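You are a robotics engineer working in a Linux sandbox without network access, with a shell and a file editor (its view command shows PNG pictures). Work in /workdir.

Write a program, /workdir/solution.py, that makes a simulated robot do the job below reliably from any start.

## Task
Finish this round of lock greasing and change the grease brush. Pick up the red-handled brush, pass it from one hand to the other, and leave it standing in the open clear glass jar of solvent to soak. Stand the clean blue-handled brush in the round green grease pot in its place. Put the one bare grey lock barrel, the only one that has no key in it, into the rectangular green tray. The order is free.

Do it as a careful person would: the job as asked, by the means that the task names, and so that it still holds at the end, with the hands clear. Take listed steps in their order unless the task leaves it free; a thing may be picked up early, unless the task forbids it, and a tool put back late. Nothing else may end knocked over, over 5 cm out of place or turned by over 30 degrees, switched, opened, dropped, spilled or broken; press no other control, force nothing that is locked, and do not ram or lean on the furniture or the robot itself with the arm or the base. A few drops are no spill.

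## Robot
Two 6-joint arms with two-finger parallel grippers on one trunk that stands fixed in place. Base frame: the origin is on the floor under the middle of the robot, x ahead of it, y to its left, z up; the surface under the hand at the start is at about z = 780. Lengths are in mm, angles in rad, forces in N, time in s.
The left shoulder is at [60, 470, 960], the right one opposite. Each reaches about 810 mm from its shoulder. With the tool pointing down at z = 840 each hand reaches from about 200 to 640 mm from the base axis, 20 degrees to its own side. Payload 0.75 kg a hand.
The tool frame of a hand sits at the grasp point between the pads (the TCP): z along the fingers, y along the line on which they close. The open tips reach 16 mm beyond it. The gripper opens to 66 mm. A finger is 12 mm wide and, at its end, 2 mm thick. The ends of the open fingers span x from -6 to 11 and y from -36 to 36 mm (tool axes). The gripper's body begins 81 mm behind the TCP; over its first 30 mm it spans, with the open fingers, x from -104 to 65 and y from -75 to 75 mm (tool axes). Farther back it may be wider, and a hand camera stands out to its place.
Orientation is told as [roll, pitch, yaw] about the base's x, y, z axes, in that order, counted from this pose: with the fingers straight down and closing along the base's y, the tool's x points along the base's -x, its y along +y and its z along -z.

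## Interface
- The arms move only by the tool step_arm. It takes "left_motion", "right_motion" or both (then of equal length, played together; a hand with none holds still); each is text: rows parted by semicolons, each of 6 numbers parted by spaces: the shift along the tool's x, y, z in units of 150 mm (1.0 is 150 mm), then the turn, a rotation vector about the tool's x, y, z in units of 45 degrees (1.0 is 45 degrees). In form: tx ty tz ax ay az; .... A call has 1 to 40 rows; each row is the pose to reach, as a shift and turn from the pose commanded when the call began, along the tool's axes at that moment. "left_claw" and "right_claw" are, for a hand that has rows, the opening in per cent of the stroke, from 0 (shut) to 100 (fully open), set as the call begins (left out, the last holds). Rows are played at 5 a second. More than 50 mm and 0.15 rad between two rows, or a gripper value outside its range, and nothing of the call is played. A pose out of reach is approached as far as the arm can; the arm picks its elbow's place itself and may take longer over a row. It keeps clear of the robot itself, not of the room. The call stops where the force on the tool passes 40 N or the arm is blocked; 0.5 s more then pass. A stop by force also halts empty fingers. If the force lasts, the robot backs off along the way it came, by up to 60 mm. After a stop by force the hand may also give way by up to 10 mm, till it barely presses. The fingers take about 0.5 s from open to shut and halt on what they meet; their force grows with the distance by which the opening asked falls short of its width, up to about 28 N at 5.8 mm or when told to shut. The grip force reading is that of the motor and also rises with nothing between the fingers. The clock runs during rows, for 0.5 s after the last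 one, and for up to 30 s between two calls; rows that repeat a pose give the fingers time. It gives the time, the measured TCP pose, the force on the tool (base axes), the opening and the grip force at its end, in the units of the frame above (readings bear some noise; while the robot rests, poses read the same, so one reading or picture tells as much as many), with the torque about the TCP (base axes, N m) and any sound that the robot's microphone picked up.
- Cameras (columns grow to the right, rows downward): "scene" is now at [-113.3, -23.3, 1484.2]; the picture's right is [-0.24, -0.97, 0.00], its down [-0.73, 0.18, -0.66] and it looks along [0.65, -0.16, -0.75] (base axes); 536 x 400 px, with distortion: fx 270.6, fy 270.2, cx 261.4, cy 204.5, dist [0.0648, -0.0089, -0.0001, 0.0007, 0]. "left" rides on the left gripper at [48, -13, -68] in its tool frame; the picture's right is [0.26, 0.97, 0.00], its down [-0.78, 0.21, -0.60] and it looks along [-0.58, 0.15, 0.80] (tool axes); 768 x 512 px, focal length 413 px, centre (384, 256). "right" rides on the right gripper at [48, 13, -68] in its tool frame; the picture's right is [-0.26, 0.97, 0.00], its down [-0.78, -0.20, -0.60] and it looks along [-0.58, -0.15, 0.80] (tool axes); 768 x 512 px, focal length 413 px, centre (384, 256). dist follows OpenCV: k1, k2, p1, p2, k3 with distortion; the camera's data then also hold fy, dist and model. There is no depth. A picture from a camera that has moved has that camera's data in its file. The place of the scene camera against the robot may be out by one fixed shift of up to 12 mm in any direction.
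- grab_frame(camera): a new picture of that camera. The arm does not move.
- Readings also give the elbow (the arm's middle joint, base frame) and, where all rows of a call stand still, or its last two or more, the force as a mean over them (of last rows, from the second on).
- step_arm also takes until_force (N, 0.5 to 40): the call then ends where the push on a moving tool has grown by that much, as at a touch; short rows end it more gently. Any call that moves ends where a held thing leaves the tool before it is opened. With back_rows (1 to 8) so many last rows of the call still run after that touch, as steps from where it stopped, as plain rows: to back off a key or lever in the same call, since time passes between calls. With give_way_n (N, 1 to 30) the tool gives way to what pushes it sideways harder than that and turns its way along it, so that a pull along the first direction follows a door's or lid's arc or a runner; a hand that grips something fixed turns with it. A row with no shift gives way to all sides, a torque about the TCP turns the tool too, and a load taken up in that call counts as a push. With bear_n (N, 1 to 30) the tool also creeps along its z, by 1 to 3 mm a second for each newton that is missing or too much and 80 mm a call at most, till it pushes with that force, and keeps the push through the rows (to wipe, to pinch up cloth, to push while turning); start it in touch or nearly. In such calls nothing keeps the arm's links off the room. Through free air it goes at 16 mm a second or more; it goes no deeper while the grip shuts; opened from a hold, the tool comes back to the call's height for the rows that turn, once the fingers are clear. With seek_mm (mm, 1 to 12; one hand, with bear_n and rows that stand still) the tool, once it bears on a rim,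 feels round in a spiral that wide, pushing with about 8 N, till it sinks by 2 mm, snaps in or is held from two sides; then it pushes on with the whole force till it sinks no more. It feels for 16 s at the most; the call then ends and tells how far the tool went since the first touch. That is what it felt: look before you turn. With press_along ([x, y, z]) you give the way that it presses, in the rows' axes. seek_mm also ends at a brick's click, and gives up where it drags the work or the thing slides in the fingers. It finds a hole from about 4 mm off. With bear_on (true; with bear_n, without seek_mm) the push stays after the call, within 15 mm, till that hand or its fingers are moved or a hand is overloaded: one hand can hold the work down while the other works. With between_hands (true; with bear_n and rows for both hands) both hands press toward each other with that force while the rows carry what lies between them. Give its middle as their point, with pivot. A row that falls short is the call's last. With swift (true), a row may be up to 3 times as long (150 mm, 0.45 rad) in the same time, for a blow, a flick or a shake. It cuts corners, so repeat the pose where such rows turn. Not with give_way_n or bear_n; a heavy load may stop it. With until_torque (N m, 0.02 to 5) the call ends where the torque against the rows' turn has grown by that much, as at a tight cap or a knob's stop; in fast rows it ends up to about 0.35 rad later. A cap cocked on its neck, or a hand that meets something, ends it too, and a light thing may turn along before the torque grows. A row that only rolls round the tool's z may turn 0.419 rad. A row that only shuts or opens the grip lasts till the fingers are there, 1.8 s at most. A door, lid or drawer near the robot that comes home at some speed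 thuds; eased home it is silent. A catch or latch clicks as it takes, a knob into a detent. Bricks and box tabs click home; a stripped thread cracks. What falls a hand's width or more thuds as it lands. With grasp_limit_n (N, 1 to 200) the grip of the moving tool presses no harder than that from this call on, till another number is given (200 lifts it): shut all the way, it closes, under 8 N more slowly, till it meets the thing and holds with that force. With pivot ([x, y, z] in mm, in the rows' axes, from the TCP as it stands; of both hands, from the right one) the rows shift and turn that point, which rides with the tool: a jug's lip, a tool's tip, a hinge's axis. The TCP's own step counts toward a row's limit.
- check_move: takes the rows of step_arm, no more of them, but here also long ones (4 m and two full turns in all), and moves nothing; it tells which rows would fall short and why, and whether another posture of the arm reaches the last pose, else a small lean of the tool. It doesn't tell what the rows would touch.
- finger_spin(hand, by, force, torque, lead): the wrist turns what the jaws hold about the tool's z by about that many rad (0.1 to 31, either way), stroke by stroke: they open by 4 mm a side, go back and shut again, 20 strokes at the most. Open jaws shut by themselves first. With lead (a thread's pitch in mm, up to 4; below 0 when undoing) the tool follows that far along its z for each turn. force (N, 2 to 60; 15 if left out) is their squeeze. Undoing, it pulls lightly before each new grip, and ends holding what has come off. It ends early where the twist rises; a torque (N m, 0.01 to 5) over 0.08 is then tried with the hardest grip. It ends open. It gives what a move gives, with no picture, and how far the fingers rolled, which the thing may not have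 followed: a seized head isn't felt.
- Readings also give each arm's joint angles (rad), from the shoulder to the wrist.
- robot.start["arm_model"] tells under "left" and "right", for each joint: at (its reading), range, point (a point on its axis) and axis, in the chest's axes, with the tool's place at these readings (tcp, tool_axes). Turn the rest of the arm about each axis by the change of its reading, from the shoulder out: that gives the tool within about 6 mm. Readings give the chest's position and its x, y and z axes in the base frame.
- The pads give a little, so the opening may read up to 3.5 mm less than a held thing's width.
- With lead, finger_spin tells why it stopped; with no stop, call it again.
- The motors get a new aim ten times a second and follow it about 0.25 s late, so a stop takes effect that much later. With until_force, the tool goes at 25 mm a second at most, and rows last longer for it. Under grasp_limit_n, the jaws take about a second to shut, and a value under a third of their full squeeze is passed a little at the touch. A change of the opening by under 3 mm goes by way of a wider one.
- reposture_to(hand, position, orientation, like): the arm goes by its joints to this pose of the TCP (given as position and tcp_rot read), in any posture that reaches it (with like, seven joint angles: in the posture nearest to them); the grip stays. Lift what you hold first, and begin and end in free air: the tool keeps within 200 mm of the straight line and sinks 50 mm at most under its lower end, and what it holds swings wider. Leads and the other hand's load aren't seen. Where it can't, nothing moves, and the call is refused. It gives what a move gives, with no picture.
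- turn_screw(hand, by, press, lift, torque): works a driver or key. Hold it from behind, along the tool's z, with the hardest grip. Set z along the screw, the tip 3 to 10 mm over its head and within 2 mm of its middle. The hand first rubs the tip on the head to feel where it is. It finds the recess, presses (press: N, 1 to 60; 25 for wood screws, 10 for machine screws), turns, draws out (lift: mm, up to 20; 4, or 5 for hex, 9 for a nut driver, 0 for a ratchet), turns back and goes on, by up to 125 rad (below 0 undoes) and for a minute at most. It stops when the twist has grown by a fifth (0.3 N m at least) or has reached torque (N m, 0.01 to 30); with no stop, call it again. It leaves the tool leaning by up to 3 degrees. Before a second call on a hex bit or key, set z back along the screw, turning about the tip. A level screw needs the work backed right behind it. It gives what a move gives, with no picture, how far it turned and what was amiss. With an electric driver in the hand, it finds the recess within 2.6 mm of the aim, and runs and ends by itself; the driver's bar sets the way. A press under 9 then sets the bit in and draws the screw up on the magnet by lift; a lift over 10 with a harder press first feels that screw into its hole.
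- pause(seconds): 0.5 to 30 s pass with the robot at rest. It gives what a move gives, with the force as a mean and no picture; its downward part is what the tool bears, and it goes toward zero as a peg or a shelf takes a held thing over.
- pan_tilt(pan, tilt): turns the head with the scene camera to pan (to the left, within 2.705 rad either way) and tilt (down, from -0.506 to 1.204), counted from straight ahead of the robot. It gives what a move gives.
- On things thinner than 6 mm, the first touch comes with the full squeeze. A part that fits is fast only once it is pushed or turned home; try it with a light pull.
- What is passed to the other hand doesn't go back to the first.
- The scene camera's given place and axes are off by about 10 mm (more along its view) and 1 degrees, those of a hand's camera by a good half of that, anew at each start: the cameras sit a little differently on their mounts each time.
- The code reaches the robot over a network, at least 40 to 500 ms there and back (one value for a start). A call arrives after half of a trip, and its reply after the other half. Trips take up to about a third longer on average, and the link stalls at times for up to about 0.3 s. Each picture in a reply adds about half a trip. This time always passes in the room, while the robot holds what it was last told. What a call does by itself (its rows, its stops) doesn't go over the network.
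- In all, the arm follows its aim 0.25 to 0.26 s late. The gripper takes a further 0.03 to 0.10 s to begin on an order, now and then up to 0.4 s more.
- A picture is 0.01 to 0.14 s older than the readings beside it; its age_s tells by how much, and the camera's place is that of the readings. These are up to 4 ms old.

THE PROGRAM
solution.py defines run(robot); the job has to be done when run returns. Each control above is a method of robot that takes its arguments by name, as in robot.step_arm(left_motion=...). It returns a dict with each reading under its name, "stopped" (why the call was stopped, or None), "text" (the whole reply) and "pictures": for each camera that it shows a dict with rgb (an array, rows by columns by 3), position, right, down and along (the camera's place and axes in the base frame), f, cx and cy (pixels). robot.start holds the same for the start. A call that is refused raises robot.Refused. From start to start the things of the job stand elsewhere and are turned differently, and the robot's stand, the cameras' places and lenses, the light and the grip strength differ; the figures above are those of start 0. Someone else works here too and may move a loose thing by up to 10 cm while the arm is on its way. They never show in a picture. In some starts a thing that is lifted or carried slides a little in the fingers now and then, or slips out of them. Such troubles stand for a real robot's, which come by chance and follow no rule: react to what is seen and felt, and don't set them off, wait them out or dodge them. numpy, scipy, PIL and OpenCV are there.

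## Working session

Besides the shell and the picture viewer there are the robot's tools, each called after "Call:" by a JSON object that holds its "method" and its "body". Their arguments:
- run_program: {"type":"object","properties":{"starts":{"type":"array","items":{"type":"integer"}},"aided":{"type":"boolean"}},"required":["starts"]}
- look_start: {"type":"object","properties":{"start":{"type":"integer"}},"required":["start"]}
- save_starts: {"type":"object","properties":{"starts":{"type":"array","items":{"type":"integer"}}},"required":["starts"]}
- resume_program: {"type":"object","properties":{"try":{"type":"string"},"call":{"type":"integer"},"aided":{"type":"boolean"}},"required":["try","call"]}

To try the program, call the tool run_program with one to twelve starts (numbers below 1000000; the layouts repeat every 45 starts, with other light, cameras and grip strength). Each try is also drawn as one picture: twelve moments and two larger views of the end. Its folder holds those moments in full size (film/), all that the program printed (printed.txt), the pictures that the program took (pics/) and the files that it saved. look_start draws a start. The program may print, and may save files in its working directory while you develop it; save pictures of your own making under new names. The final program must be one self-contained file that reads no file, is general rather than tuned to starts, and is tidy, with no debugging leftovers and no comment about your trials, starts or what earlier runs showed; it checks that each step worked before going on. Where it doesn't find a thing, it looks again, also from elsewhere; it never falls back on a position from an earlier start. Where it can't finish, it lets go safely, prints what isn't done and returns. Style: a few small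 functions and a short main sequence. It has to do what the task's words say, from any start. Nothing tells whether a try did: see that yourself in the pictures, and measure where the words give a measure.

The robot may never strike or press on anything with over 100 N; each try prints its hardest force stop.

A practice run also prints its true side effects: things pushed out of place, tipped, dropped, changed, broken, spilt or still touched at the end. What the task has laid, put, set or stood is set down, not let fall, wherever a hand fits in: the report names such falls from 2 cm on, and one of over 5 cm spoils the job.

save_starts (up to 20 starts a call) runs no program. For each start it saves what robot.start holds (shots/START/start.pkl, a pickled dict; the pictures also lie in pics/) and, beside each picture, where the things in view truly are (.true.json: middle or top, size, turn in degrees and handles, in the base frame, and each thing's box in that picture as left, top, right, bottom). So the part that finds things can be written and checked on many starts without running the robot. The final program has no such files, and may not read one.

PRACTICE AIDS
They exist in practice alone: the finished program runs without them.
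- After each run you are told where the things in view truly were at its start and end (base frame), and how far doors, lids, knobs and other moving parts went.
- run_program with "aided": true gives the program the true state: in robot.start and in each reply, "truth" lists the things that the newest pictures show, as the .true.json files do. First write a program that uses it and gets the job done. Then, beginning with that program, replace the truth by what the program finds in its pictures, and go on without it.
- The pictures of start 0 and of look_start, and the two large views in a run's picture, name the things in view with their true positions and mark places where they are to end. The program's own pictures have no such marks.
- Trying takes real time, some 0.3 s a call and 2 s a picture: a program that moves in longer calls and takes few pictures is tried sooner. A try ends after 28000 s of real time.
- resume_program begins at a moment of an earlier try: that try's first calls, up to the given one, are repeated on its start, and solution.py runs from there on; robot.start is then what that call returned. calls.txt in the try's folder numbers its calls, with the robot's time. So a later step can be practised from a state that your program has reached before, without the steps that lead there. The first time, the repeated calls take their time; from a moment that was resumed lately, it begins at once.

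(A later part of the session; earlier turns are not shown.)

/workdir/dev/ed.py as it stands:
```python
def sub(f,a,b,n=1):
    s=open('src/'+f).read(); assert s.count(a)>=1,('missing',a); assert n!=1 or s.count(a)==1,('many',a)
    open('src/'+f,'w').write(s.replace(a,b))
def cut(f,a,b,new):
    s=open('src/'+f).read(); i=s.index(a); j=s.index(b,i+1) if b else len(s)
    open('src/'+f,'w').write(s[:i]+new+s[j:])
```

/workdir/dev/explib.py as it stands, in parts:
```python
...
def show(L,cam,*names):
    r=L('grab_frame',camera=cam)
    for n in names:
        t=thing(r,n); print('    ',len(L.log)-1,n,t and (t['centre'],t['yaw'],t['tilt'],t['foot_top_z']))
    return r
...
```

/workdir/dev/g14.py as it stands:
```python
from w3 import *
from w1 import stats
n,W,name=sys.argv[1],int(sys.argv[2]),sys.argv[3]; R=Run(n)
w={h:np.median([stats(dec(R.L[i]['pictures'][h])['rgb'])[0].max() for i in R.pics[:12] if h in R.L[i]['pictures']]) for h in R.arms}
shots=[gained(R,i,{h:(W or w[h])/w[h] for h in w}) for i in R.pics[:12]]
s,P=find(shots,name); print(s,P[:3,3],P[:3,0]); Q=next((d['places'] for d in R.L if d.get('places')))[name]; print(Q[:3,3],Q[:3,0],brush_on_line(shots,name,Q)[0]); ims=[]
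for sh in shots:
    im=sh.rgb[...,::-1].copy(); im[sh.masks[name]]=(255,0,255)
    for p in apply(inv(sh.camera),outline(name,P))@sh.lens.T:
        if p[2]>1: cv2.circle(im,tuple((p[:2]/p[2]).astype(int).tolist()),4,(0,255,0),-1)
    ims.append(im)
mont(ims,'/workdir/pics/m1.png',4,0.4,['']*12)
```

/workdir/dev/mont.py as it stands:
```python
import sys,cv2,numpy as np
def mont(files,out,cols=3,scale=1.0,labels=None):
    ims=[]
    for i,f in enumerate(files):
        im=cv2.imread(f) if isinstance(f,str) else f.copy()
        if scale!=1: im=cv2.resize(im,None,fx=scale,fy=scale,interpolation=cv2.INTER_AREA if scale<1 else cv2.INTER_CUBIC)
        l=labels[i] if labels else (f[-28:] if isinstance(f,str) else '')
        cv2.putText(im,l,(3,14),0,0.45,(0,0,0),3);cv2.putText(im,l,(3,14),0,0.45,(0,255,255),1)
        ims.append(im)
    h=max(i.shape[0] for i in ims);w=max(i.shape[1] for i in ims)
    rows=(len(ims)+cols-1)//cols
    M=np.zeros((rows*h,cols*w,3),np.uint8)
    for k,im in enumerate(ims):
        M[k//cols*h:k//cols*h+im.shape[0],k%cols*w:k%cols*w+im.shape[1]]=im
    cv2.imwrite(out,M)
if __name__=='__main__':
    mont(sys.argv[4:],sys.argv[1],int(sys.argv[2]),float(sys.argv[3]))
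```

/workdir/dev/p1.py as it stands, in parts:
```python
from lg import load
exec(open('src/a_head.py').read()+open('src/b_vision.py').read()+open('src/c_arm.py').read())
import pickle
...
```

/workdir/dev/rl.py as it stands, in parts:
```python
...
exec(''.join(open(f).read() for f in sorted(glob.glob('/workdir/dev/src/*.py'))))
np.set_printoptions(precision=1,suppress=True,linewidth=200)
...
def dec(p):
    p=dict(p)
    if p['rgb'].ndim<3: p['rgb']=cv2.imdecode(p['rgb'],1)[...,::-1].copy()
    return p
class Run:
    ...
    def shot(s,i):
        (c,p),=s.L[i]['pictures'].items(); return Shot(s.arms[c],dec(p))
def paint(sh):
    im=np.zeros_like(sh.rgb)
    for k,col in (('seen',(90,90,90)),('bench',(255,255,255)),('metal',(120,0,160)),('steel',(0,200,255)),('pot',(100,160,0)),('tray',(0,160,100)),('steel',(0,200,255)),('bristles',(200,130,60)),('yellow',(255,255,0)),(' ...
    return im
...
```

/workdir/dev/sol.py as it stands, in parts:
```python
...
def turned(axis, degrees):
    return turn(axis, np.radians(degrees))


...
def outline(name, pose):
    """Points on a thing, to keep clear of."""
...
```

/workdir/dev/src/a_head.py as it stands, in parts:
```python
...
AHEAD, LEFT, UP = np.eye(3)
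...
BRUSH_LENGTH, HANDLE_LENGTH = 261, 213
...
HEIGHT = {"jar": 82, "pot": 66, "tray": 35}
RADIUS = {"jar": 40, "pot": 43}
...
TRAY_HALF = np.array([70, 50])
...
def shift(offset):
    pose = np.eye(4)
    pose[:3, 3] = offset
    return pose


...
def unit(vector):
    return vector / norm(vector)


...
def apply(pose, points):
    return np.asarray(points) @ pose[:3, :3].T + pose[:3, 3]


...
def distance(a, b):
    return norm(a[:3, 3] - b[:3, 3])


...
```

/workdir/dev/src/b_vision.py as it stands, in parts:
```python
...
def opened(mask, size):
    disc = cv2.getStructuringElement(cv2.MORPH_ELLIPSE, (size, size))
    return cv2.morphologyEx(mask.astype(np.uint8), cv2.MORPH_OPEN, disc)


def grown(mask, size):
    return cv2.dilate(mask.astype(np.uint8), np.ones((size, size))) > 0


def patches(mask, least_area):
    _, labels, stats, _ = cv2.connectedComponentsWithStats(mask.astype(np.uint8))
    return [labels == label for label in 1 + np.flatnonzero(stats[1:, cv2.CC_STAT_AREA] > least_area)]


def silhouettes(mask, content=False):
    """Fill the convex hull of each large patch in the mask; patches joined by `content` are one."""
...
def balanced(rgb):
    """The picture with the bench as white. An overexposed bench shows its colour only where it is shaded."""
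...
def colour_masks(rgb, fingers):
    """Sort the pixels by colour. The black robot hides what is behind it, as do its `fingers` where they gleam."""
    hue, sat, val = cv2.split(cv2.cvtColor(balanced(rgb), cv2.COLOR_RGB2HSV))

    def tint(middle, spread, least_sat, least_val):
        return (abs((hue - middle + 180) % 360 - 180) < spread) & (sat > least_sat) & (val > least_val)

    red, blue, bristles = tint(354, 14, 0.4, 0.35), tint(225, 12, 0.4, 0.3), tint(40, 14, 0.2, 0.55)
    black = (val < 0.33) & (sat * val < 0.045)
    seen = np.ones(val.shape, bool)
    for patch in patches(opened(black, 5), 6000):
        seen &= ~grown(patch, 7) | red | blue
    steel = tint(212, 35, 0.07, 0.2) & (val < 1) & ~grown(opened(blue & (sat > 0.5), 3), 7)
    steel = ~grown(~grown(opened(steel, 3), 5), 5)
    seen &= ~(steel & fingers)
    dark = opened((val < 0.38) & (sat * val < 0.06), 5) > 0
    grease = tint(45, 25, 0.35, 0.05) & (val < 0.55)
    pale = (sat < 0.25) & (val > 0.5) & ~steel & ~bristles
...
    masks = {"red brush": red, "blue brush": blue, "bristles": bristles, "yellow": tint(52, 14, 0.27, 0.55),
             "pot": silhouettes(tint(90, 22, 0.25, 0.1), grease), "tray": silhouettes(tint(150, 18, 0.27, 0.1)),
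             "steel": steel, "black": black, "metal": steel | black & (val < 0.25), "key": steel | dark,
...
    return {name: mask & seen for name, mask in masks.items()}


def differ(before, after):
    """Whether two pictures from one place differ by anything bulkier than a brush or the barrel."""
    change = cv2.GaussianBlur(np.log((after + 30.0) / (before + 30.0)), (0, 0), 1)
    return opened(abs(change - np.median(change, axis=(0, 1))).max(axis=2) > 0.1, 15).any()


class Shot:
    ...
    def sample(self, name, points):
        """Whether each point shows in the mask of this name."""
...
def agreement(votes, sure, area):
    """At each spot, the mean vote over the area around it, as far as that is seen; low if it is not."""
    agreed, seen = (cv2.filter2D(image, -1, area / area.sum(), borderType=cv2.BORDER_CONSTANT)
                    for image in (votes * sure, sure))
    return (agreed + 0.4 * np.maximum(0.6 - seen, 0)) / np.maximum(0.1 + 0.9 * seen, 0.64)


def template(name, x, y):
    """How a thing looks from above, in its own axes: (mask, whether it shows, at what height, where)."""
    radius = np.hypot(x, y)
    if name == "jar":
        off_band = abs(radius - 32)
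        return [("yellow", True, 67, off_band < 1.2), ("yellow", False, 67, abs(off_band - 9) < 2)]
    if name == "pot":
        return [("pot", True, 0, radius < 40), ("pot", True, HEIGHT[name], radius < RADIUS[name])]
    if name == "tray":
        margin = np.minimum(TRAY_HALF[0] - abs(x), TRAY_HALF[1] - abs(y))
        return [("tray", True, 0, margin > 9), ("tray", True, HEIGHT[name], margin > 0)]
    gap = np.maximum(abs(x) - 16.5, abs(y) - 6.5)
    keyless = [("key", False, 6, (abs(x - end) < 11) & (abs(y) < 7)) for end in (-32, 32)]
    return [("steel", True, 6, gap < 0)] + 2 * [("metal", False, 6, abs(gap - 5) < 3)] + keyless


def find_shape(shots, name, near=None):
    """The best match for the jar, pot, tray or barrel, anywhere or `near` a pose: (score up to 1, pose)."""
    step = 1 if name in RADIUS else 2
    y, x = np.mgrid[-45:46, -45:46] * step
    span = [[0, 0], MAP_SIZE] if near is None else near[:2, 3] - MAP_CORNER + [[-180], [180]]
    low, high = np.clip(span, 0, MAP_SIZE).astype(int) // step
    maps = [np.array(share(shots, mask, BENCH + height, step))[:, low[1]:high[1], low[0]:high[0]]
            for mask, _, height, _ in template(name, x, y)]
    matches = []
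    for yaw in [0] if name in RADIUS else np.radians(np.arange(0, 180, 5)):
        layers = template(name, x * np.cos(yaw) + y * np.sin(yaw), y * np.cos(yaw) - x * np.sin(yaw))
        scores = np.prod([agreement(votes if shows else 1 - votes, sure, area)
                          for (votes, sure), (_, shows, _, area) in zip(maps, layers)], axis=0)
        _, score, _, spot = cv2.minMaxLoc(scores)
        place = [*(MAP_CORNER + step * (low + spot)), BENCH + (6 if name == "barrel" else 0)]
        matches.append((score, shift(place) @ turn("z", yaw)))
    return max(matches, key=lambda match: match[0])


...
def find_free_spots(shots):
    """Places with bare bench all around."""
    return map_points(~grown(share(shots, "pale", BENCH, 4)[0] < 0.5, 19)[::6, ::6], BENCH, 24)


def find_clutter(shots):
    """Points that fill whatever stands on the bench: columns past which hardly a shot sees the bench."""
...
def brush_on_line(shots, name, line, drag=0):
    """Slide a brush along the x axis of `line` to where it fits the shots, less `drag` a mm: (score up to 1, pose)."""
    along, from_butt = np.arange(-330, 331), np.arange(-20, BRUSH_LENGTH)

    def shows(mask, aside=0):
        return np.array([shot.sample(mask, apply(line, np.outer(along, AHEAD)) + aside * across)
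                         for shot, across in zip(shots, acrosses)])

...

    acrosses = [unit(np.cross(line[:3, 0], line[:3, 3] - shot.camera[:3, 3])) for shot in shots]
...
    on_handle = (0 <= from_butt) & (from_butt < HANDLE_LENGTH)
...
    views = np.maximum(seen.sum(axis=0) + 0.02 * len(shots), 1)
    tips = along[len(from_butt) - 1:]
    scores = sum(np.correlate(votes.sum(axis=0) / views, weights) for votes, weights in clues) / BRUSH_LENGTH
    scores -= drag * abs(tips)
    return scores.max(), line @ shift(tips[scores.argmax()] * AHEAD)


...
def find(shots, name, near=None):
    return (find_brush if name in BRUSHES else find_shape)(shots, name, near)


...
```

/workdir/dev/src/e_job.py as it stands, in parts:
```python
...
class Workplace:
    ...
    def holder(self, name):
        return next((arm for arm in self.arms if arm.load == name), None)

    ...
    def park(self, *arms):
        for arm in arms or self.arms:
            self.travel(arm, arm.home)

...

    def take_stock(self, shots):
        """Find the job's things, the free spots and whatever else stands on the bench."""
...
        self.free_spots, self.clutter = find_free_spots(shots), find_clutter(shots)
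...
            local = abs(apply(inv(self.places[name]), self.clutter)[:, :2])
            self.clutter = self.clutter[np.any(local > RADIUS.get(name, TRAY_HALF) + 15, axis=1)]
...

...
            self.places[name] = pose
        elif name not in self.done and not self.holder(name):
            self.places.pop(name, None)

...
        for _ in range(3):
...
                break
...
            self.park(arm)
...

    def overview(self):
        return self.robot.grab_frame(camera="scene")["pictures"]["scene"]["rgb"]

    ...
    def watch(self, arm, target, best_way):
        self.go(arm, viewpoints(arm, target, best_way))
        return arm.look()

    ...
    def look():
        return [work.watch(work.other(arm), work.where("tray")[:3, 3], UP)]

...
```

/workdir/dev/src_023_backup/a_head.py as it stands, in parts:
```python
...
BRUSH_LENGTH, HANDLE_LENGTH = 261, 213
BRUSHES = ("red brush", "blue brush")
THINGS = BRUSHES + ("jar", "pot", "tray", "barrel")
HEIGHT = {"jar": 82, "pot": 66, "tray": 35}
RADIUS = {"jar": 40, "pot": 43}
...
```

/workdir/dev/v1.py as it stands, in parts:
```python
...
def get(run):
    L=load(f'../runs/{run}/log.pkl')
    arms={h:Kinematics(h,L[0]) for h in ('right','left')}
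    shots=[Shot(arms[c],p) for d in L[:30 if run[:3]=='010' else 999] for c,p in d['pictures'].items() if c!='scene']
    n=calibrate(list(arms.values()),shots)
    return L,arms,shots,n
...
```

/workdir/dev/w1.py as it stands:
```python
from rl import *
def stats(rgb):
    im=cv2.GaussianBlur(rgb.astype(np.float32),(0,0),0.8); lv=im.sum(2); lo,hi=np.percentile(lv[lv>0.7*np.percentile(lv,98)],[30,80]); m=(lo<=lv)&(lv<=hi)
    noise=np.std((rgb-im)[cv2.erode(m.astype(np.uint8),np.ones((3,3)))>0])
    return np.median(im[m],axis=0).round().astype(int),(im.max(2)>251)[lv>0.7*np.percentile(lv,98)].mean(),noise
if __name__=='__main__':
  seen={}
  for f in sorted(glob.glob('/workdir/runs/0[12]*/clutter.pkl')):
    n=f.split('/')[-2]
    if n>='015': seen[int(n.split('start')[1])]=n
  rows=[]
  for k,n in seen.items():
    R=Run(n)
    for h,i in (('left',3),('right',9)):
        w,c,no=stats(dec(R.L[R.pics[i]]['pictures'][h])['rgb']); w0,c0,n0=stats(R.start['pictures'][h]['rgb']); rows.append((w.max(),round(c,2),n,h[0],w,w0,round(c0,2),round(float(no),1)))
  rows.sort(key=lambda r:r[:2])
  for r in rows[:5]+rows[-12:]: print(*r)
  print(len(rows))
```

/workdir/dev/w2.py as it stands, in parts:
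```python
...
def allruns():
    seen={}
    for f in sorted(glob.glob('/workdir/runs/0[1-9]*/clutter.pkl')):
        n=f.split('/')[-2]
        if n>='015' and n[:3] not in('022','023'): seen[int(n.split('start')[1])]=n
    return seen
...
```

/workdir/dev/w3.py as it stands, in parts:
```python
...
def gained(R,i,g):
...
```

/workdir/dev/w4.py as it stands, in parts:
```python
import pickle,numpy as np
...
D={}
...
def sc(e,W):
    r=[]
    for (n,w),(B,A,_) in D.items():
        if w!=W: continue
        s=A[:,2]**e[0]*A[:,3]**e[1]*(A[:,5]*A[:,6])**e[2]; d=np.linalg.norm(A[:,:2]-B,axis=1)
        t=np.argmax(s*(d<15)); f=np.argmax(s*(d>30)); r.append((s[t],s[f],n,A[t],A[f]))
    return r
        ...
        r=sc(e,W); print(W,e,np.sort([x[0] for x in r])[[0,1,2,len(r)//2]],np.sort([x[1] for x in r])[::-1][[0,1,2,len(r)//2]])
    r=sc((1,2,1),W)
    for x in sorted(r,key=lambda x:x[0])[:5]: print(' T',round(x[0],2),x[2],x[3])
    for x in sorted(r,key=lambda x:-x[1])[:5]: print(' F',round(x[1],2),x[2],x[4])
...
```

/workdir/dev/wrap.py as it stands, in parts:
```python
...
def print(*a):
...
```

View /workdir/pics/m1.png

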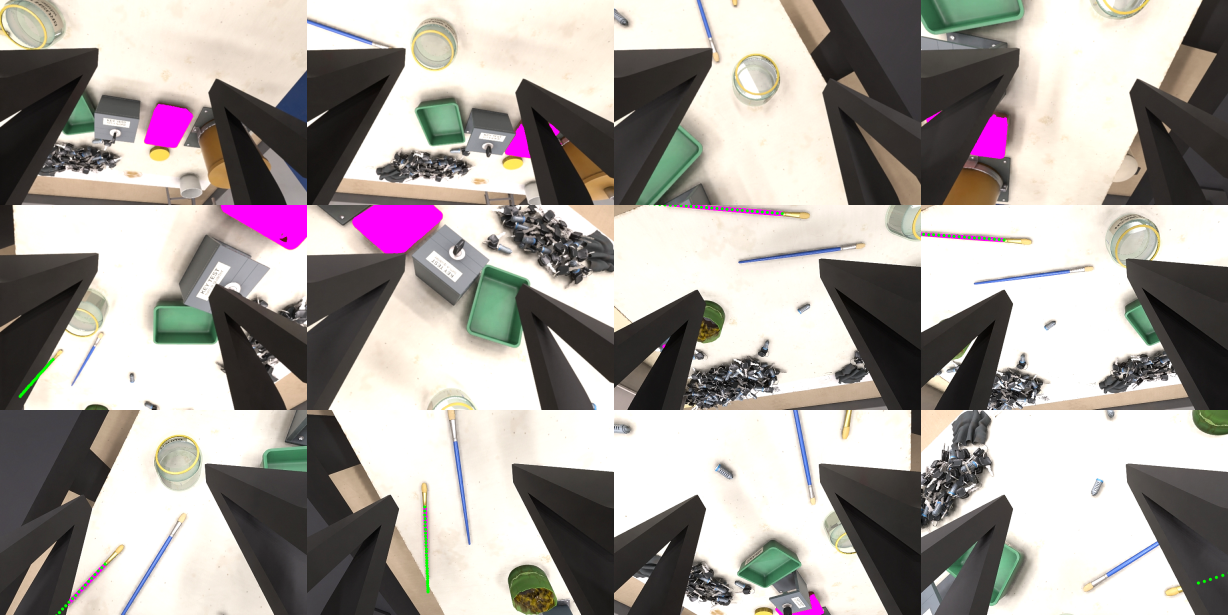

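```bash
cd /workdir/dev; cat > /tmp/e.py <<'E'
from ed import *
cut('b_vision.py','    acrosses = [unit(np.cross(line','    views = np.maximum(seen.sum','''    def shows_thin(mask, half_width):
        return shows(mask) & ~shows(mask, half_width) & ~shows(mask, -half_width)

    acrosses = [unit(np.cross(line[:3, 0], line[:3, 3] - shot.camera[:3, 3])) for shot in shots]
    seen, handle = shows("seen"), shows_thin(name, 9)
    missing = seen & ~shows(name) & ~shows("black")
    on_handle = (0 <= from_butt) & (from_butt < HANDLE_LENGTH)
    clues = [(1.0 * handle - missing, on_handle * (1.4 - 0.8 * from_butt / HANDLE_LENGTH)), (handle, -2 * ~on_handle),
             (shows_thin("bristles", 14) - shows("pale") / 2, 2 * (from_butt > BRUSH_LENGTH - 22))]
''')
cut('e_job.py','    def take_stock','    def overview','''    def take_stock(self, shots):
        """Find the job's things, the free spots and whatever else stands on the bench."""
        for name in BRUSHES + VESSELS:
            self.record(name, *find(shots, name))
        self.free_spots, self.clutter = find_free_spots(shots), find_clutter(shots)
        for name in set(VESSELS) & set(self.places):
            local = abs(apply(inv(self.places[name]), self.clutter)[:, :2])
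            self.clutter = self.clutter[np.any(local > RADIUS.get(name, TRAY_HALF) + 15, axis=1)]
        if "barrel" in self.done:
            self.record("barrel", *find(shots, "barrel", self.places["barrel"]))
        elif not self.holder("barrel"):
            self.record("barrel", *self.seek_barrel(shots))

    def record(self, name, score, pose):
        if score > 0.58:
            self.places[name] = pose
        elif name not in self.done and not self.holder(name):
            self.places.pop(name, None)

    def seek_barrel(self, shots):
        """A half-hidden barrel with a key can pass for the bare one, so a doubtful match gets a closer look."""
        score, pose = find(shots, "barrel")
        for _ in range(3):
            if score > 0.74:
                break
            arm, doubtful = min(self.arms, key=lambda each: norm(each.shoulder - pose[:3, 3])), pose
            shots.append(self.watch(arm, pose[:3, 3], UP))
            self.park(arm)
            score, pose = find(shots, "barrel")
            if distance(pose, doubtful) < 15:
                return find(shots[-1:], "barrel", pose)
        return score, pose

''')
sub('a_head.py','''BRUSHES = ("red brush", "blue brush")
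THINGS = BRUSHES + ("jar", "pot", "tray", "barrel")
''','''BRUSHES, VESSELS = ("red brush", "blue brush"), ("jar", "pot", "tray")
''')
E
PYTHONPATH=. python3 /tmp/e.py; grep -n THINGS src/*; sed -i 's/^np.set_printoptions(precision=1,suppress=True,linewidth=200)$/&\nTHINGS=BRUSHES+VESSELS+("barrel",)/' rl.py; python3 g14.py 019_start27 275 'red brush'
cat > w5.py <<'E'
"""single-shot scores of the true barrel (close look) and of anything else in any single shot"""
from w2 import *
T=[];F=[]
for k,n in list(allruns().items())[int(sys.argv[1])::4]:
    R=Run(n); B=next((d['places'] for d in R.L if d.get('places'))).get('barrel',shift([620,122,786]))
    for i in R.pics[:13]:
        sh=R.shot(i); ring=np.array([[x,y,0] for x in (-45,0,45) for y in (-45,0,45)])
        if sh.sample('seen',B[:3,3]+ring).all():
            s,P=find_shape([sh],'barrel',B); T.append((round(s,2),n,i,int(distance(P,B))))
        for off in ([150,-215,0],[100,-400,0],[215,200,0]):
            c=shift(off)@B
            if not sh.sample('seen',c[:3,3]+ring*2).any() or c[1,3]<-700: continue
            s,P=find_shape([sh],'barrel',c)
            if distance(P,B)>40 and sh.sample('seen',P[:3,3]+ring).all(): F.append((round(s,2),n,i,P[:2,3].astype(int).tolist()))
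print(len(T),sorted(T)[:8]); print(len(F),sorted(F)[::-1][:6])
E
export OMP_NUM_THREADS=1 OPENBLAS_NUM_THREADS=1; (python3 w5.py 0 & python3 w5.py 1; wait; python3 w5.py 2 & python3 w5.py 3; wait)
```

```text
0.8467947709546182 [ 361.4 -141.5  784. ] [0.3 0.9 0. ]
[ 361.3 -141.6  784. ] [0.3 0.9 0. ] 0.8486444786831783
54 [(0.59, '019_start25', 13, 10), (0.61, '018_start15', 13, 6), (0.62, '019_start29', 13, 6), (0.62, '021_start41', 14, 6), (0.67, '021_start32', 14, 6), (0.69, '017_start9', 14, 8), (0.7, '021_start36', 15, 6), (0.74, '015_start1', 13, 2)]
97 [(0.64, '019_start20', 30, [592, -300]), (0.6, '017_start9', 16, [730, 160]), (0.6, '016_start38', 19, [658, -292]), (0.6, '016_start38', 19, [658, -292]), (0.59, '021_start36', 21, [586, -224]), (0.59, '016_start38', 21, [584, -68])]
64 [(0.55, '017_start6', 14, 6), (0.61, '021_start40', 14, 6), (0.62, '016_start0', 13, 4), (0.64, '024_start191', 15, 6), (0.66, '018_start11', 14, 8), (0.66, '018_start19', 14, 4), (0.67, '019_start8', 13, 6), (0.67, '024_start224', 14, 6)]
96 [(0.68, '024_start218', 31, [656, -294]), (0.68, '024_start218', 31, [656, -294]), (0.68, '018_start14', 19, [660, -386]), (0.68, '018_start14', 19, [660, -386]), (0.58, '018_start11', 16, [728, 164]), (0.57, '024_start218', 20, [658, -292])]
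61 [(0.56, '020_start43', 15, 7), (0.6, '021_start23', 14, 6), (0.64, '018_start18', 14, 6), (0.65, '020_start34', 14, 6), (0.66, '024_start222', 15, 10), (0.67, '024_start189', 15, 12), (0.67, '024_start207', 15, 4), (0.69, '019_start27', 14, 6)]
91 [(0.77, '019_start22', 19, [556, -266]), (0.66, '019_start31', 20, [562, -254]), (0.64, '017_start7', 19, [596, -198]), (0.61, '019_start27', 16, [734, 164]), (0.6, '017_start4', 19, [658, -444]), (0.6, '017_start4', 19, [658, -444])]
54 [(0.5, '018_start17', 14, 12), (0.55, '024_start203', 14, 11), (0.58, '020_start42', 14, 17), (0.65, '024_start188', 15, 8), (0.67, '018_start17', 29, 0), (0.68, '024_start220', 14, 6), (0.69, '019_start30', 13, 6), (0.69, '020_start33', 14, 6)]
105 [(0.6, '019_start30', 19, [712, -436]), (0.6, '019_start30', 19, [712, -436]), (0.58, '020_start37', 20, [662, -388]), (0.58, '020_start37', 20, [662, -388]), (0.57, '015_start2', 20, [664, -440]), (0.57, '015_start2', 20, [664, -440])]
```

```bash
cd /workdir/dev; cat > g15.py <<'E'
from rl import *
C=[('019_start20', 30, [592, -300]), ('017_start9', 16, [730, 160]), ('016_start38', 19, [658, -292]),('021_start36', 21, [586, -224]),('024_start218', 31, [656, -294]),('018_start14', 19, [660, -386]),('019_start22', 19, [556, -266]),('019_start31', 20, [562, -254]),('017_start7', 19, [596, -198]),('017_start4', 19, [658, -444]),('019_start30', 19, [712, -436]),('020_start37', 20, [662, -388]),('018_start17',14,[564,-138]),('024_start203',14,[566,-186])]
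row=[]
for n,i,xy in C:
    R=Run(n); sh=R.shot(i); p=apply(inv(sh.camera),[*xy,786])@sh.lens.T; u,v=p[:2]/p[2]; s=int(413/p[2]*70)
    row.append(np.vstack([cv2.resize(cv2.getRectSubPix(np.pad(im[...,::-1],((1,1),(1,1),(0,0))),(2*s,2*s),(float(u+1),float(v+1))),(180,180)) for im in (sh.rgb,paint(sh))]))
    val=balanced(sh.rgb).max(2); k=s//8; print(np.percentile(val[int(v)-k:int(v)+k+1,int(u)-k:int(u)+k+1][sh.masks['steel'][int(v)-k:int(v)+k+1,int(u)-k:int(u)+k+1]],[25,50,75]).round(2).tolist(),end=' ')
cv2.imwrite('/workdir/pics/m1.png',np.vstack([np.hstack(row[:7]),np.hstack(row[7:])]))
E
python3 g15.py
```

```text
[0.64, 0.64, 0.65] [0.34, 0.43, 0.55] [0.35, 0.38, 0.51] [0.37, 0.37, 0.37] [0.33, 0.34, 0.42] [0.33, 0.36, 0.39] [0.85, 0.94, 0.95] [0.85, 0.92, 0.93] [0.38, 0.38, 0.38] [0.36, 0.38, 0.44] [0.35, 0.37, 0.42] [0.34, 0.38, 0.41] [0.47, 0.55, 0.59] [0.49, 0.57, 0.64] 
```

View /workdir/pics/m1.png

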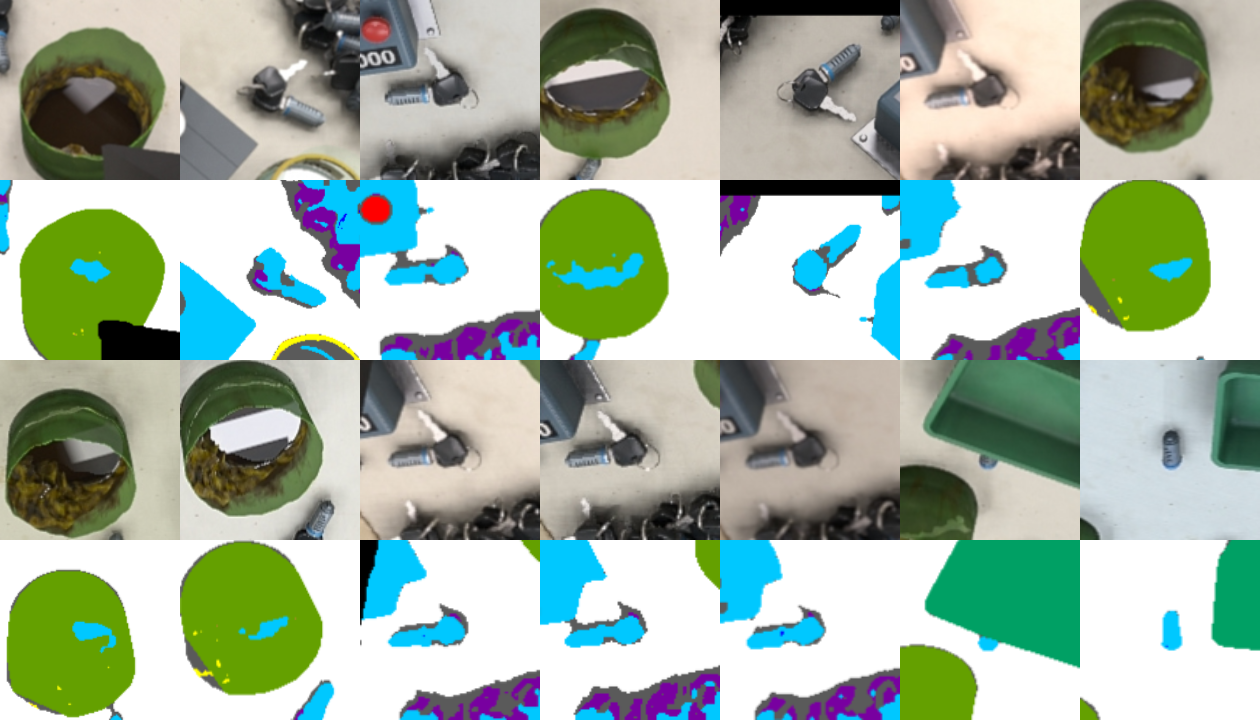

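```bash
cd /workdir/dev; cat > /tmp/e.py <<'E'
from ed import *
cut('b_vision.py','def template','def find_shape','''def template(name, x, y):
    """How a thing looks from above, in its own axes: (mask, weight, height, area). Below 0 the mask must not show."""
    radius = np.hypot(x, y)
    if name == "jar":
        off_band = abs(radius - 32)
        return [("yellow", 1, 67, off_band < 1.2), ("yellow", -1, 67, abs(off_band - 9) < 2)]
    if name == "pot":
        return [("pot", 1, 0, radius < 40), ("pot", 1, HEIGHT[name], radius < RADIUS[name])]
    if name == "tray":
        margin = np.minimum(TRAY_HALF[0] - abs(x), TRAY_HALF[1] - abs(y))
        return [("tray", 1, 0, margin > 9), ("tray", 1, HEIGHT[name], margin > 0)]
    gap = np.maximum(abs(x) - 16.5, abs(y) - 6.5)
    alone = [("metal", -1, 6, abs(gap - 5) < 3), ("metal", -5, 6, abs(gap - 14) < 9)]
    keyless = [("key", -1, 6, (abs(x - end) < 11) & (abs(y) < 7)) for end in (-32, 32)]
    return [("steel", 1, 6, gap < 0)] + alone + keyless


''')
sub('b_vision.py','''agreement(votes if shows else 1 - votes, sure, area)
                          for (votes, sure), (_, shows, _, area)''','''agreement(votes if weight > 0 else 1 - votes, sure, area) ** abs(weight)
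                          for (votes, sure), (_, weight, _, area)''')
cut('b_vision.py','    steel = tint(212','def differ','''    grease = tint(45, 25, 0.35, 0.05) & (val < 0.55)
    pot, tray = silhouettes(tint(90, 22, 0.25, 0.1), grease), silhouettes(tint(150, 18, 0.27, 0.1))
    steel = tint(212, 35, 0.07, 0.2) & (val < 1) & ~grown(opened(blue & (sat > 0.5), 3), 7) & ~pot
    steel = ~grown(~grown(opened(steel, 3), 5), 5)
    seen &= ~(steel & fingers)
    dark = opened((val < 0.38) & (sat * val < 0.06), 5) > 0
    pale = (sat < 0.25) & (val > 0.5) & ~steel & ~bristles
    bench = sum(patches(opened(pale, 9), 12000)) > 0  # small pale patches are labels and highlights
    masks = {"red brush": red, "blue brush": blue, "bristles": bristles, "yellow": tint(52, 14, 0.27, 0.55),
             "pot": pot, "tray": tray, "steel": steel, "metal": steel | black & (val < 0.25), "key": steel | dark,
             "black": black, "pale": pale, "bench": bench, "seen": seen}
    return {name: mask & seen for name, mask in masks.items()}


''')
E
PYTHONPATH=. python3 /tmp/e.py; export OMP_NUM_THREADS=1 OPENBLAS_NUM_THREADS=1; (python3 w5.py 0 & python3 w5.py 1; wait; python3 w5.py 2 & python3 w5.py 3; wait)
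```

```text
54 [(0.61, '019_start25', 13, 8), (0.63, '018_start15', 13, 4), (0.64, '021_start41', 14, 4), (0.65, '019_start29', 13, 6), (0.69, '017_start9', 14, 8), (0.69, '021_start32', 14, 6), (0.73, '021_start36', 15, 4), (0.77, '021_start36', 30, 2)]
86 [(0.67, '019_start20', 19, [696, -290]), (0.51, '021_start41', 20, [756, -280]), (0.49, '015_start1', 28, [650, 300]), (0.47, '017_start9', 16, [730, 160]), (0.46, '016_start38', 19, [658, -290]), (0.46, '016_start38', 19, [658, -290])]
64 [(0.57, '017_start6', 14, 6), (0.63, '021_start40', 14, 6), (0.66, '016_start0', 13, 7), (0.67, '019_start8', 13, 6), (0.67, '024_start191', 15, 6), (0.68, '018_start19', 14, 4), (0.69, '018_start11', 14, 6), (0.7, '017_start3', 13, 6)]
94 [(0.57, '024_start218', 31, [656, -294]), (0.57, '024_start218', 31, [656, -294]), (0.47, '018_start14', 19, [660, -386]), (0.47, '018_start14', 19, [660, -386]), (0.45, '024_start218', 20, [658, -292]), (0.45, '024_start218', 20, [658, -292])]
61 [(0.55, '019_start31', 29, 2), (0.59, '020_start43', 15, 7), (0.62, '021_start23', 14, 6), (0.65, '024_start222', 15, 10), (0.67, '018_start18', 14, 6), (0.67, '020_start34', 14, 4), (0.67, '024_start189', 15, 10), (0.7, '024_start207', 15, 4)]
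81 [(0.46, '024_start189', 17, [730, 162]), (0.45, '018_start12', 19, [662, -388]), (0.45, '018_start12', 19, [662, -388]), (0.44, '019_start27', 16, [736, 164]), (0.44, '017_start4', 19, [658, -444]), (0.44, '017_start4', 19, [658, -444])]
54 [(0.5, '018_start17', 14, 12), (0.58, '020_start42', 14, 17), (0.59, '024_start203', 14, 6), (0.65, '024_start188', 15, 8), (0.69, '018_start17', 29, 0), (0.69, '024_start188', 30, 2), (0.7, '024_start220', 14, 6), (0.72, '018_start10', 14, 6)]
89 [(0.45, '019_start30', 19, [712, -436]), (0.45, '019_start30', 19, [712, -436]), (0.43, '020_start37', 20, [662, -388]), (0.43, '020_start37', 20, [662, -388]), (0.41, '020_start33', 20, [666, -486]), (0.41, '020_start33', 20, [666, -486])]
```

```bash
cd /workdir/dev; export OMP_NUM_THREADS=1 OPENBLAS_NUM_THREADS=1; sed -i 's/votes if shows else/votes if shows>0 else/' w3.py; (python3 w3.py 0 & python3 w3.py 1; wait); sed -i 's/for e in ((1,2,1),.*/for e in ((1,1,1,5),(1,1,1,3),(1,2,1,3),(1,1,0,5)):/; s/\*\*e\[2\]; d=/**e[2]*A[:,4]**e[3]; d=/; s/sc((1,2,1),W)/sc((1,1,1,5),W)/; s/\[:5\]: print/[:3]: print/' w4.py; python3 w4.py
```

```text
0 (1, 1, 1, 5) [0.71 0.74 0.75 0.8 ] [0.49 0.43 0.4  0.32]
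0 (1, 1, 1, 3) [0.72 0.75 0.77 0.81] [0.55 0.51 0.5  0.4 ]
0 (1, 2, 1, 3) [0.69 0.73 0.74 0.78] [0.47 0.45 0.44 0.31]
0 (1, 1, 0, 5) [0.77 0.77 0.81 0.84] [0.52 0.49 0.49 0.36]
 T 0.71 018_start10 [ 570.   -132.      0.89    0.97    0.99    0.85    1.  ]
 T 0.74 019_start31 [ 572.   -136.      0.88    0.96    0.98    0.97    1.  ]
 T 0.75 024_start188 [ 574.   -138.      0.81    0.96    1.      0.98    0.99]
 F 0.49 016_start0 [ 660.   -488.      0.87    0.82    0.94    0.98    0.95]
 F 0.43 019_start20 [ 656.   -492.      0.84    0.84    0.92    0.99    0.93]
 F 0.4 024_start218 [ 656.   -292.      0.84    0.77    0.91    0.99    0.99]
red brush [(0.65, 0, '18'), (0.75, 1, '3'), (0.85, 0, '13')] (0.92, 5, '37')
blue brush [(0.81, 1, '19'), (0.81, 1, '30'), (0.84, 0, '27')] (0.85, 4, '43')
jar [(0.75, 0, '7'), (0.8, 0, '20'), (0.8, 0, '203')] (0.88, 0, '0')
pot [(0.77, 0, '23'), (0.86, 0, '18'), (0.86, 0, '31')] (0.91, 1, '11')
tray [(0.86, 3, '185'), (0.9, 0, '13'), (0.9, 0, '207')] (0.86, 3, '185')
275 (1, 1, 1, 5) [0.69 0.71 0.71 0.79] [0.5  0.43 0.42 0.31]
275 (1, 1, 1, 3) [0.69 0.72 0.72 0.8 ] [0.56 0.51 0.5  0.39]
275 (1, 2, 1, 3) [0.66 0.68 0.69 0.77] [0.52 0.46 0.45 0.32]
275 (1, 1, 0, 5) [0.71 0.74 0.75 0.82] [0.56 0.54 0.52 0.36]
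 T 0.69 024_start219 [ 566.   -130.      0.77    0.96    0.99    0.97    0.99]
 T 0.71 024_start189 [ 562.   -190.      0.82    0.95    0.99    0.96    0.99]
 T 0.71 024_start207 [ 568.   -186.      0.84    0.94    0.99    0.94    1.  ]
 F 0.5 019_start27 [ 592.   -536.      0.76    0.93    0.95    0.95    0.98]
 F 0.43 019_start20 [ 656.   -492.      0.81    0.85    0.92    0.99    0.94]
 F 0.42 016_start0 [ 658.   -486.      0.81    0.81    0.92    0.98    0.98]
red brush [(0.65, 1, '18'), (0.75, 3, '3'), (0.81, 1, '44')] (0.85, 310, '7')
blue brush [(0.76, 0, '30'), (0.77, 0, '185'), (0.77, 1, '19')] (0.79, 5, '17')
jar [(0.72, 0, '7'), (0.77, 0, '23'), (0.78, 0, '9')] (0.88, 1, '0')
pot [(0.77, 0, '23'), (0.85, 0, '222'), (0.86, 0, '18')] (0.93, 1, '2')
tray [(0.86, 3, '185'), (0.88, 0, '13'), (0.89, 0, '38')] (0.86, 3, '185')
```

```bash
cd /workdir/dev; cat > /tmp/e.py <<'E'
from ed import *
cut('e_job.py','    def seek_barrel','    def overview','''    def seek_barrel(self, shots):
        """A half-hidden barrel with a key can pass for the bare one, so a doubtful match gets a closer look."""
        for _ in range(2):
            score, pose = find(shots, "barrel")
            if score > 0.67:
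                return score, pose
            arm = min(self.arms, key=lambda each: norm(each.shoulder - pose[:3, 3]))
            shots.append(self.watch(arm, pose[:3, 3], UP))
            self.park(arm)
        return find(shots, "barrel")

''')
E
PYTHONPATH=. python3 /tmp/e.py
cat > w6.py <<'E'
from w3 import *
from w1 import stats
res={}
for k,n in list(allruns().items())[int(sys.argv[1])::2]:
    R=Run(n); P=next((d['places'] for d in R.L if d.get('places')))
    w={h:np.median([stats(dec(R.L[i]['pictures'][h])['rgb'])[0].max() for i in R.pics[:12] if h in R.L[i]['pictures']]) for h in R.arms}
    for W in (0,280):
        shots=[gained(R,i,{h:(W or w[h])/w[h] for h in w}) for i in R.pics[:12]]
        for nm in BRUSHES:
            a,A=brush_on_line(shots,nm,P[nm]); b,_=brush_on_line(shots,nm,P[nm]@shift(-309*AHEAD)@turned('z',180))
            res.setdefault(W,[]).append((round(float(a-b),2),round(float(a),2),n,nm[0],round(distance(A,P[nm]))))
for W,r in res.items(): print(W,sorted(r)[:4],sorted(r)[len(r)//2],min(r,key=lambda x:x[1]),max(x[4] for x in r))
E
export OMP_NUM_THREADS=1 OPENBLAS_NUM_THREADS=1; (python3 w6.py 0 & python3 w6.py 1; wait)
cat > /tmp/e.py <<'E'
from ed import *
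sub('b_vision.py','np.arange(-20, BRUSH_LENGTH)','np.arange(HANDLE_LENGTH - BRUSH_LENGTH, BRUSH_LENGTH)')
sub('b_vision.py','np.arange(-330, 331)','np.arange(-360, 331)')
sub('b_vision.py','2 * (from_butt > BRUSH_LENGTH - 22))]','2 * at_tip - at_tip[::-1])]')
sub('b_vision.py','on_handle = (0 <= from_butt) & (from_butt < HANDLE_LENGTH)','on_handle, at_tip = (0 <= from_butt) & (from_butt < HANDLE_LENGTH), from_butt > BRUSH_LENGTH - 22')
sub('b_vision.py','tint(40, 14, 0.2, 0.55)','tint(42, 18, 0.15, 0.55)')
E
PYTHONPATH=. python3 /tmp/e.py; echo after; (python3 w6.py 0 & python3 w6.py 1; wait)
```

```text
0 [(0.08, 0.84, '020_start43', 'b', 1), (0.1, 0.85, '024_start207', 'r', 0), (0.11, 0.87, '019_start27', 'r', 0), (0.12, 0.85, '024_start185', 'b', 0)] (0.19, 0.89, '017_start4', 'b', 0) (0.22, 0.66, '018_start18', 'r', 0) 1
280 [(-0.04, 0.83, '017_start7', 'r', 0), (0.01, 0.74, '024_start185', 'b', 0), (0.02, 0.78, '020_start43', 'b', 1), (0.06, 0.76, '017_start7', 'b', 0)] (0.15, 0.85, '024_start196', 'b', 0) (0.15, 0.59, '018_start18', 'r', 0) 1
0 [(0.08, 0.74, '017_start3', 'r', 1), (0.13, 0.86, '016_start5', 'b', 0), (0.15, 0.84, '017_start6', 'b', 0), (0.15, 0.85, '018_start11', 'b', 0)] (0.19, 0.89, '024_start218', 'b', 0) (0.08, 0.74, '017_start3', 'r', 1) 1
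280 [(0.04, 0.75, '018_start11', 'b', 0), (0.06, 0.73, '017_start6', 'b', 0), (0.06, 0.76, '024_start191', 'b', 0), (0.07, 0.74, '018_start17', 'b', 0)] (0.15, 0.85, '017_start16', 'b', 0) (0.06, 0.73, '017_start6', 'b', 0) 1
after
0 [(0.07, 0.81, '020_start43', 'b', 1), (0.16, 0.6, '018_start18', 'r', 0), (0.17, 0.91, '021_start41', 'r', 0), (0.19, 0.88, '024_start185', 'b', 0)] (0.29, 0.94, '019_start31', 'b', 0) (0.16, 0.6, '018_start18', 'r', 0) 1
280 [(0.03, 0.83, '017_start7', 'r', 0), (0.07, 0.8, '020_start43', 'b', 1), (0.16, 0.6, '018_start18', 'r', 0), (0.17, 0.91, '021_start41', 'r', 0)] (0.28, 0.94, '024_start196', 'b', 0) (0.16, 0.6, '018_start18', 'r', 0) 1
0 [(0.12, 0.78, '017_start3', 'r', 1), (0.2, 0.89, '016_start5', 'b', 0), (0.23, 0.91, '024_start203', 'b', 0), (0.23, 0.93, '019_start30', 'r', 0)] (0.29, 0.94, '018_start14', 'b', 0) (0.12, 0.78, '017_start3', 'r', 1) 1
280 [(0.12, 0.78, '017_start3', 'r', 1), (0.16, 0.85, '016_start5', 'b', 0), (0.23, 0.86, '019_start30', 'r', 0), (0.23, 0.91, '024_start203', 'b', 0)] (0.28, 0.93, '020_start42', 'b', 0) (0.12, 0.78, '017_start3', 'r', 1) 1
```

```bash
cd /workdir/dev; cat > g16.py <<'E'
from w3 import *
ims=[]
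for n,name in (('018_start18','red brush'),('020_start43','blue brush'),('017_start7','red brush')):
    R=Run(n); Q=next((d['places'] for d in R.L if d.get('places')))[name]; print(Q[:3,3],Q[:3,0]); row=[]
    for i in R.pics[:12]:
        sh=R.shot(i); c=sh.sample('seen',outline(name,Q)); 
        im=sh.rgb[...,::-1].copy(); im[sh.masks[name]]=(255,0,255); im[sh.masks['bristles']]=(0,255,255); im[~sh.masks['seen']]//=3
        for p in apply(inv(sh.camera),outline(name,Q)[[0,-1]])@sh.lens.T:
            if p[2]>1: cv2.circle(im,tuple((p[:2]/p[2]).astype(int).tolist()),14,(0,255,0),2)
        row.append((c.sum()+20*c[-2],i,im))
    ims+=[r[2] for r in sorted(row,key=lambda r:-r[0])[:4]]
mont(ims,'/workdir/pics/m1.png',4,0.42,['']*12)
E
python3 g16.py
```

```text
[ 265.2 -338.5  784. ] [-0. -1.  0.]
[ 307.  -244.9  787.4] [-1.  -0.1  0. ]
[333.5  49.  784. ] [0.3 1.  0. ]
```

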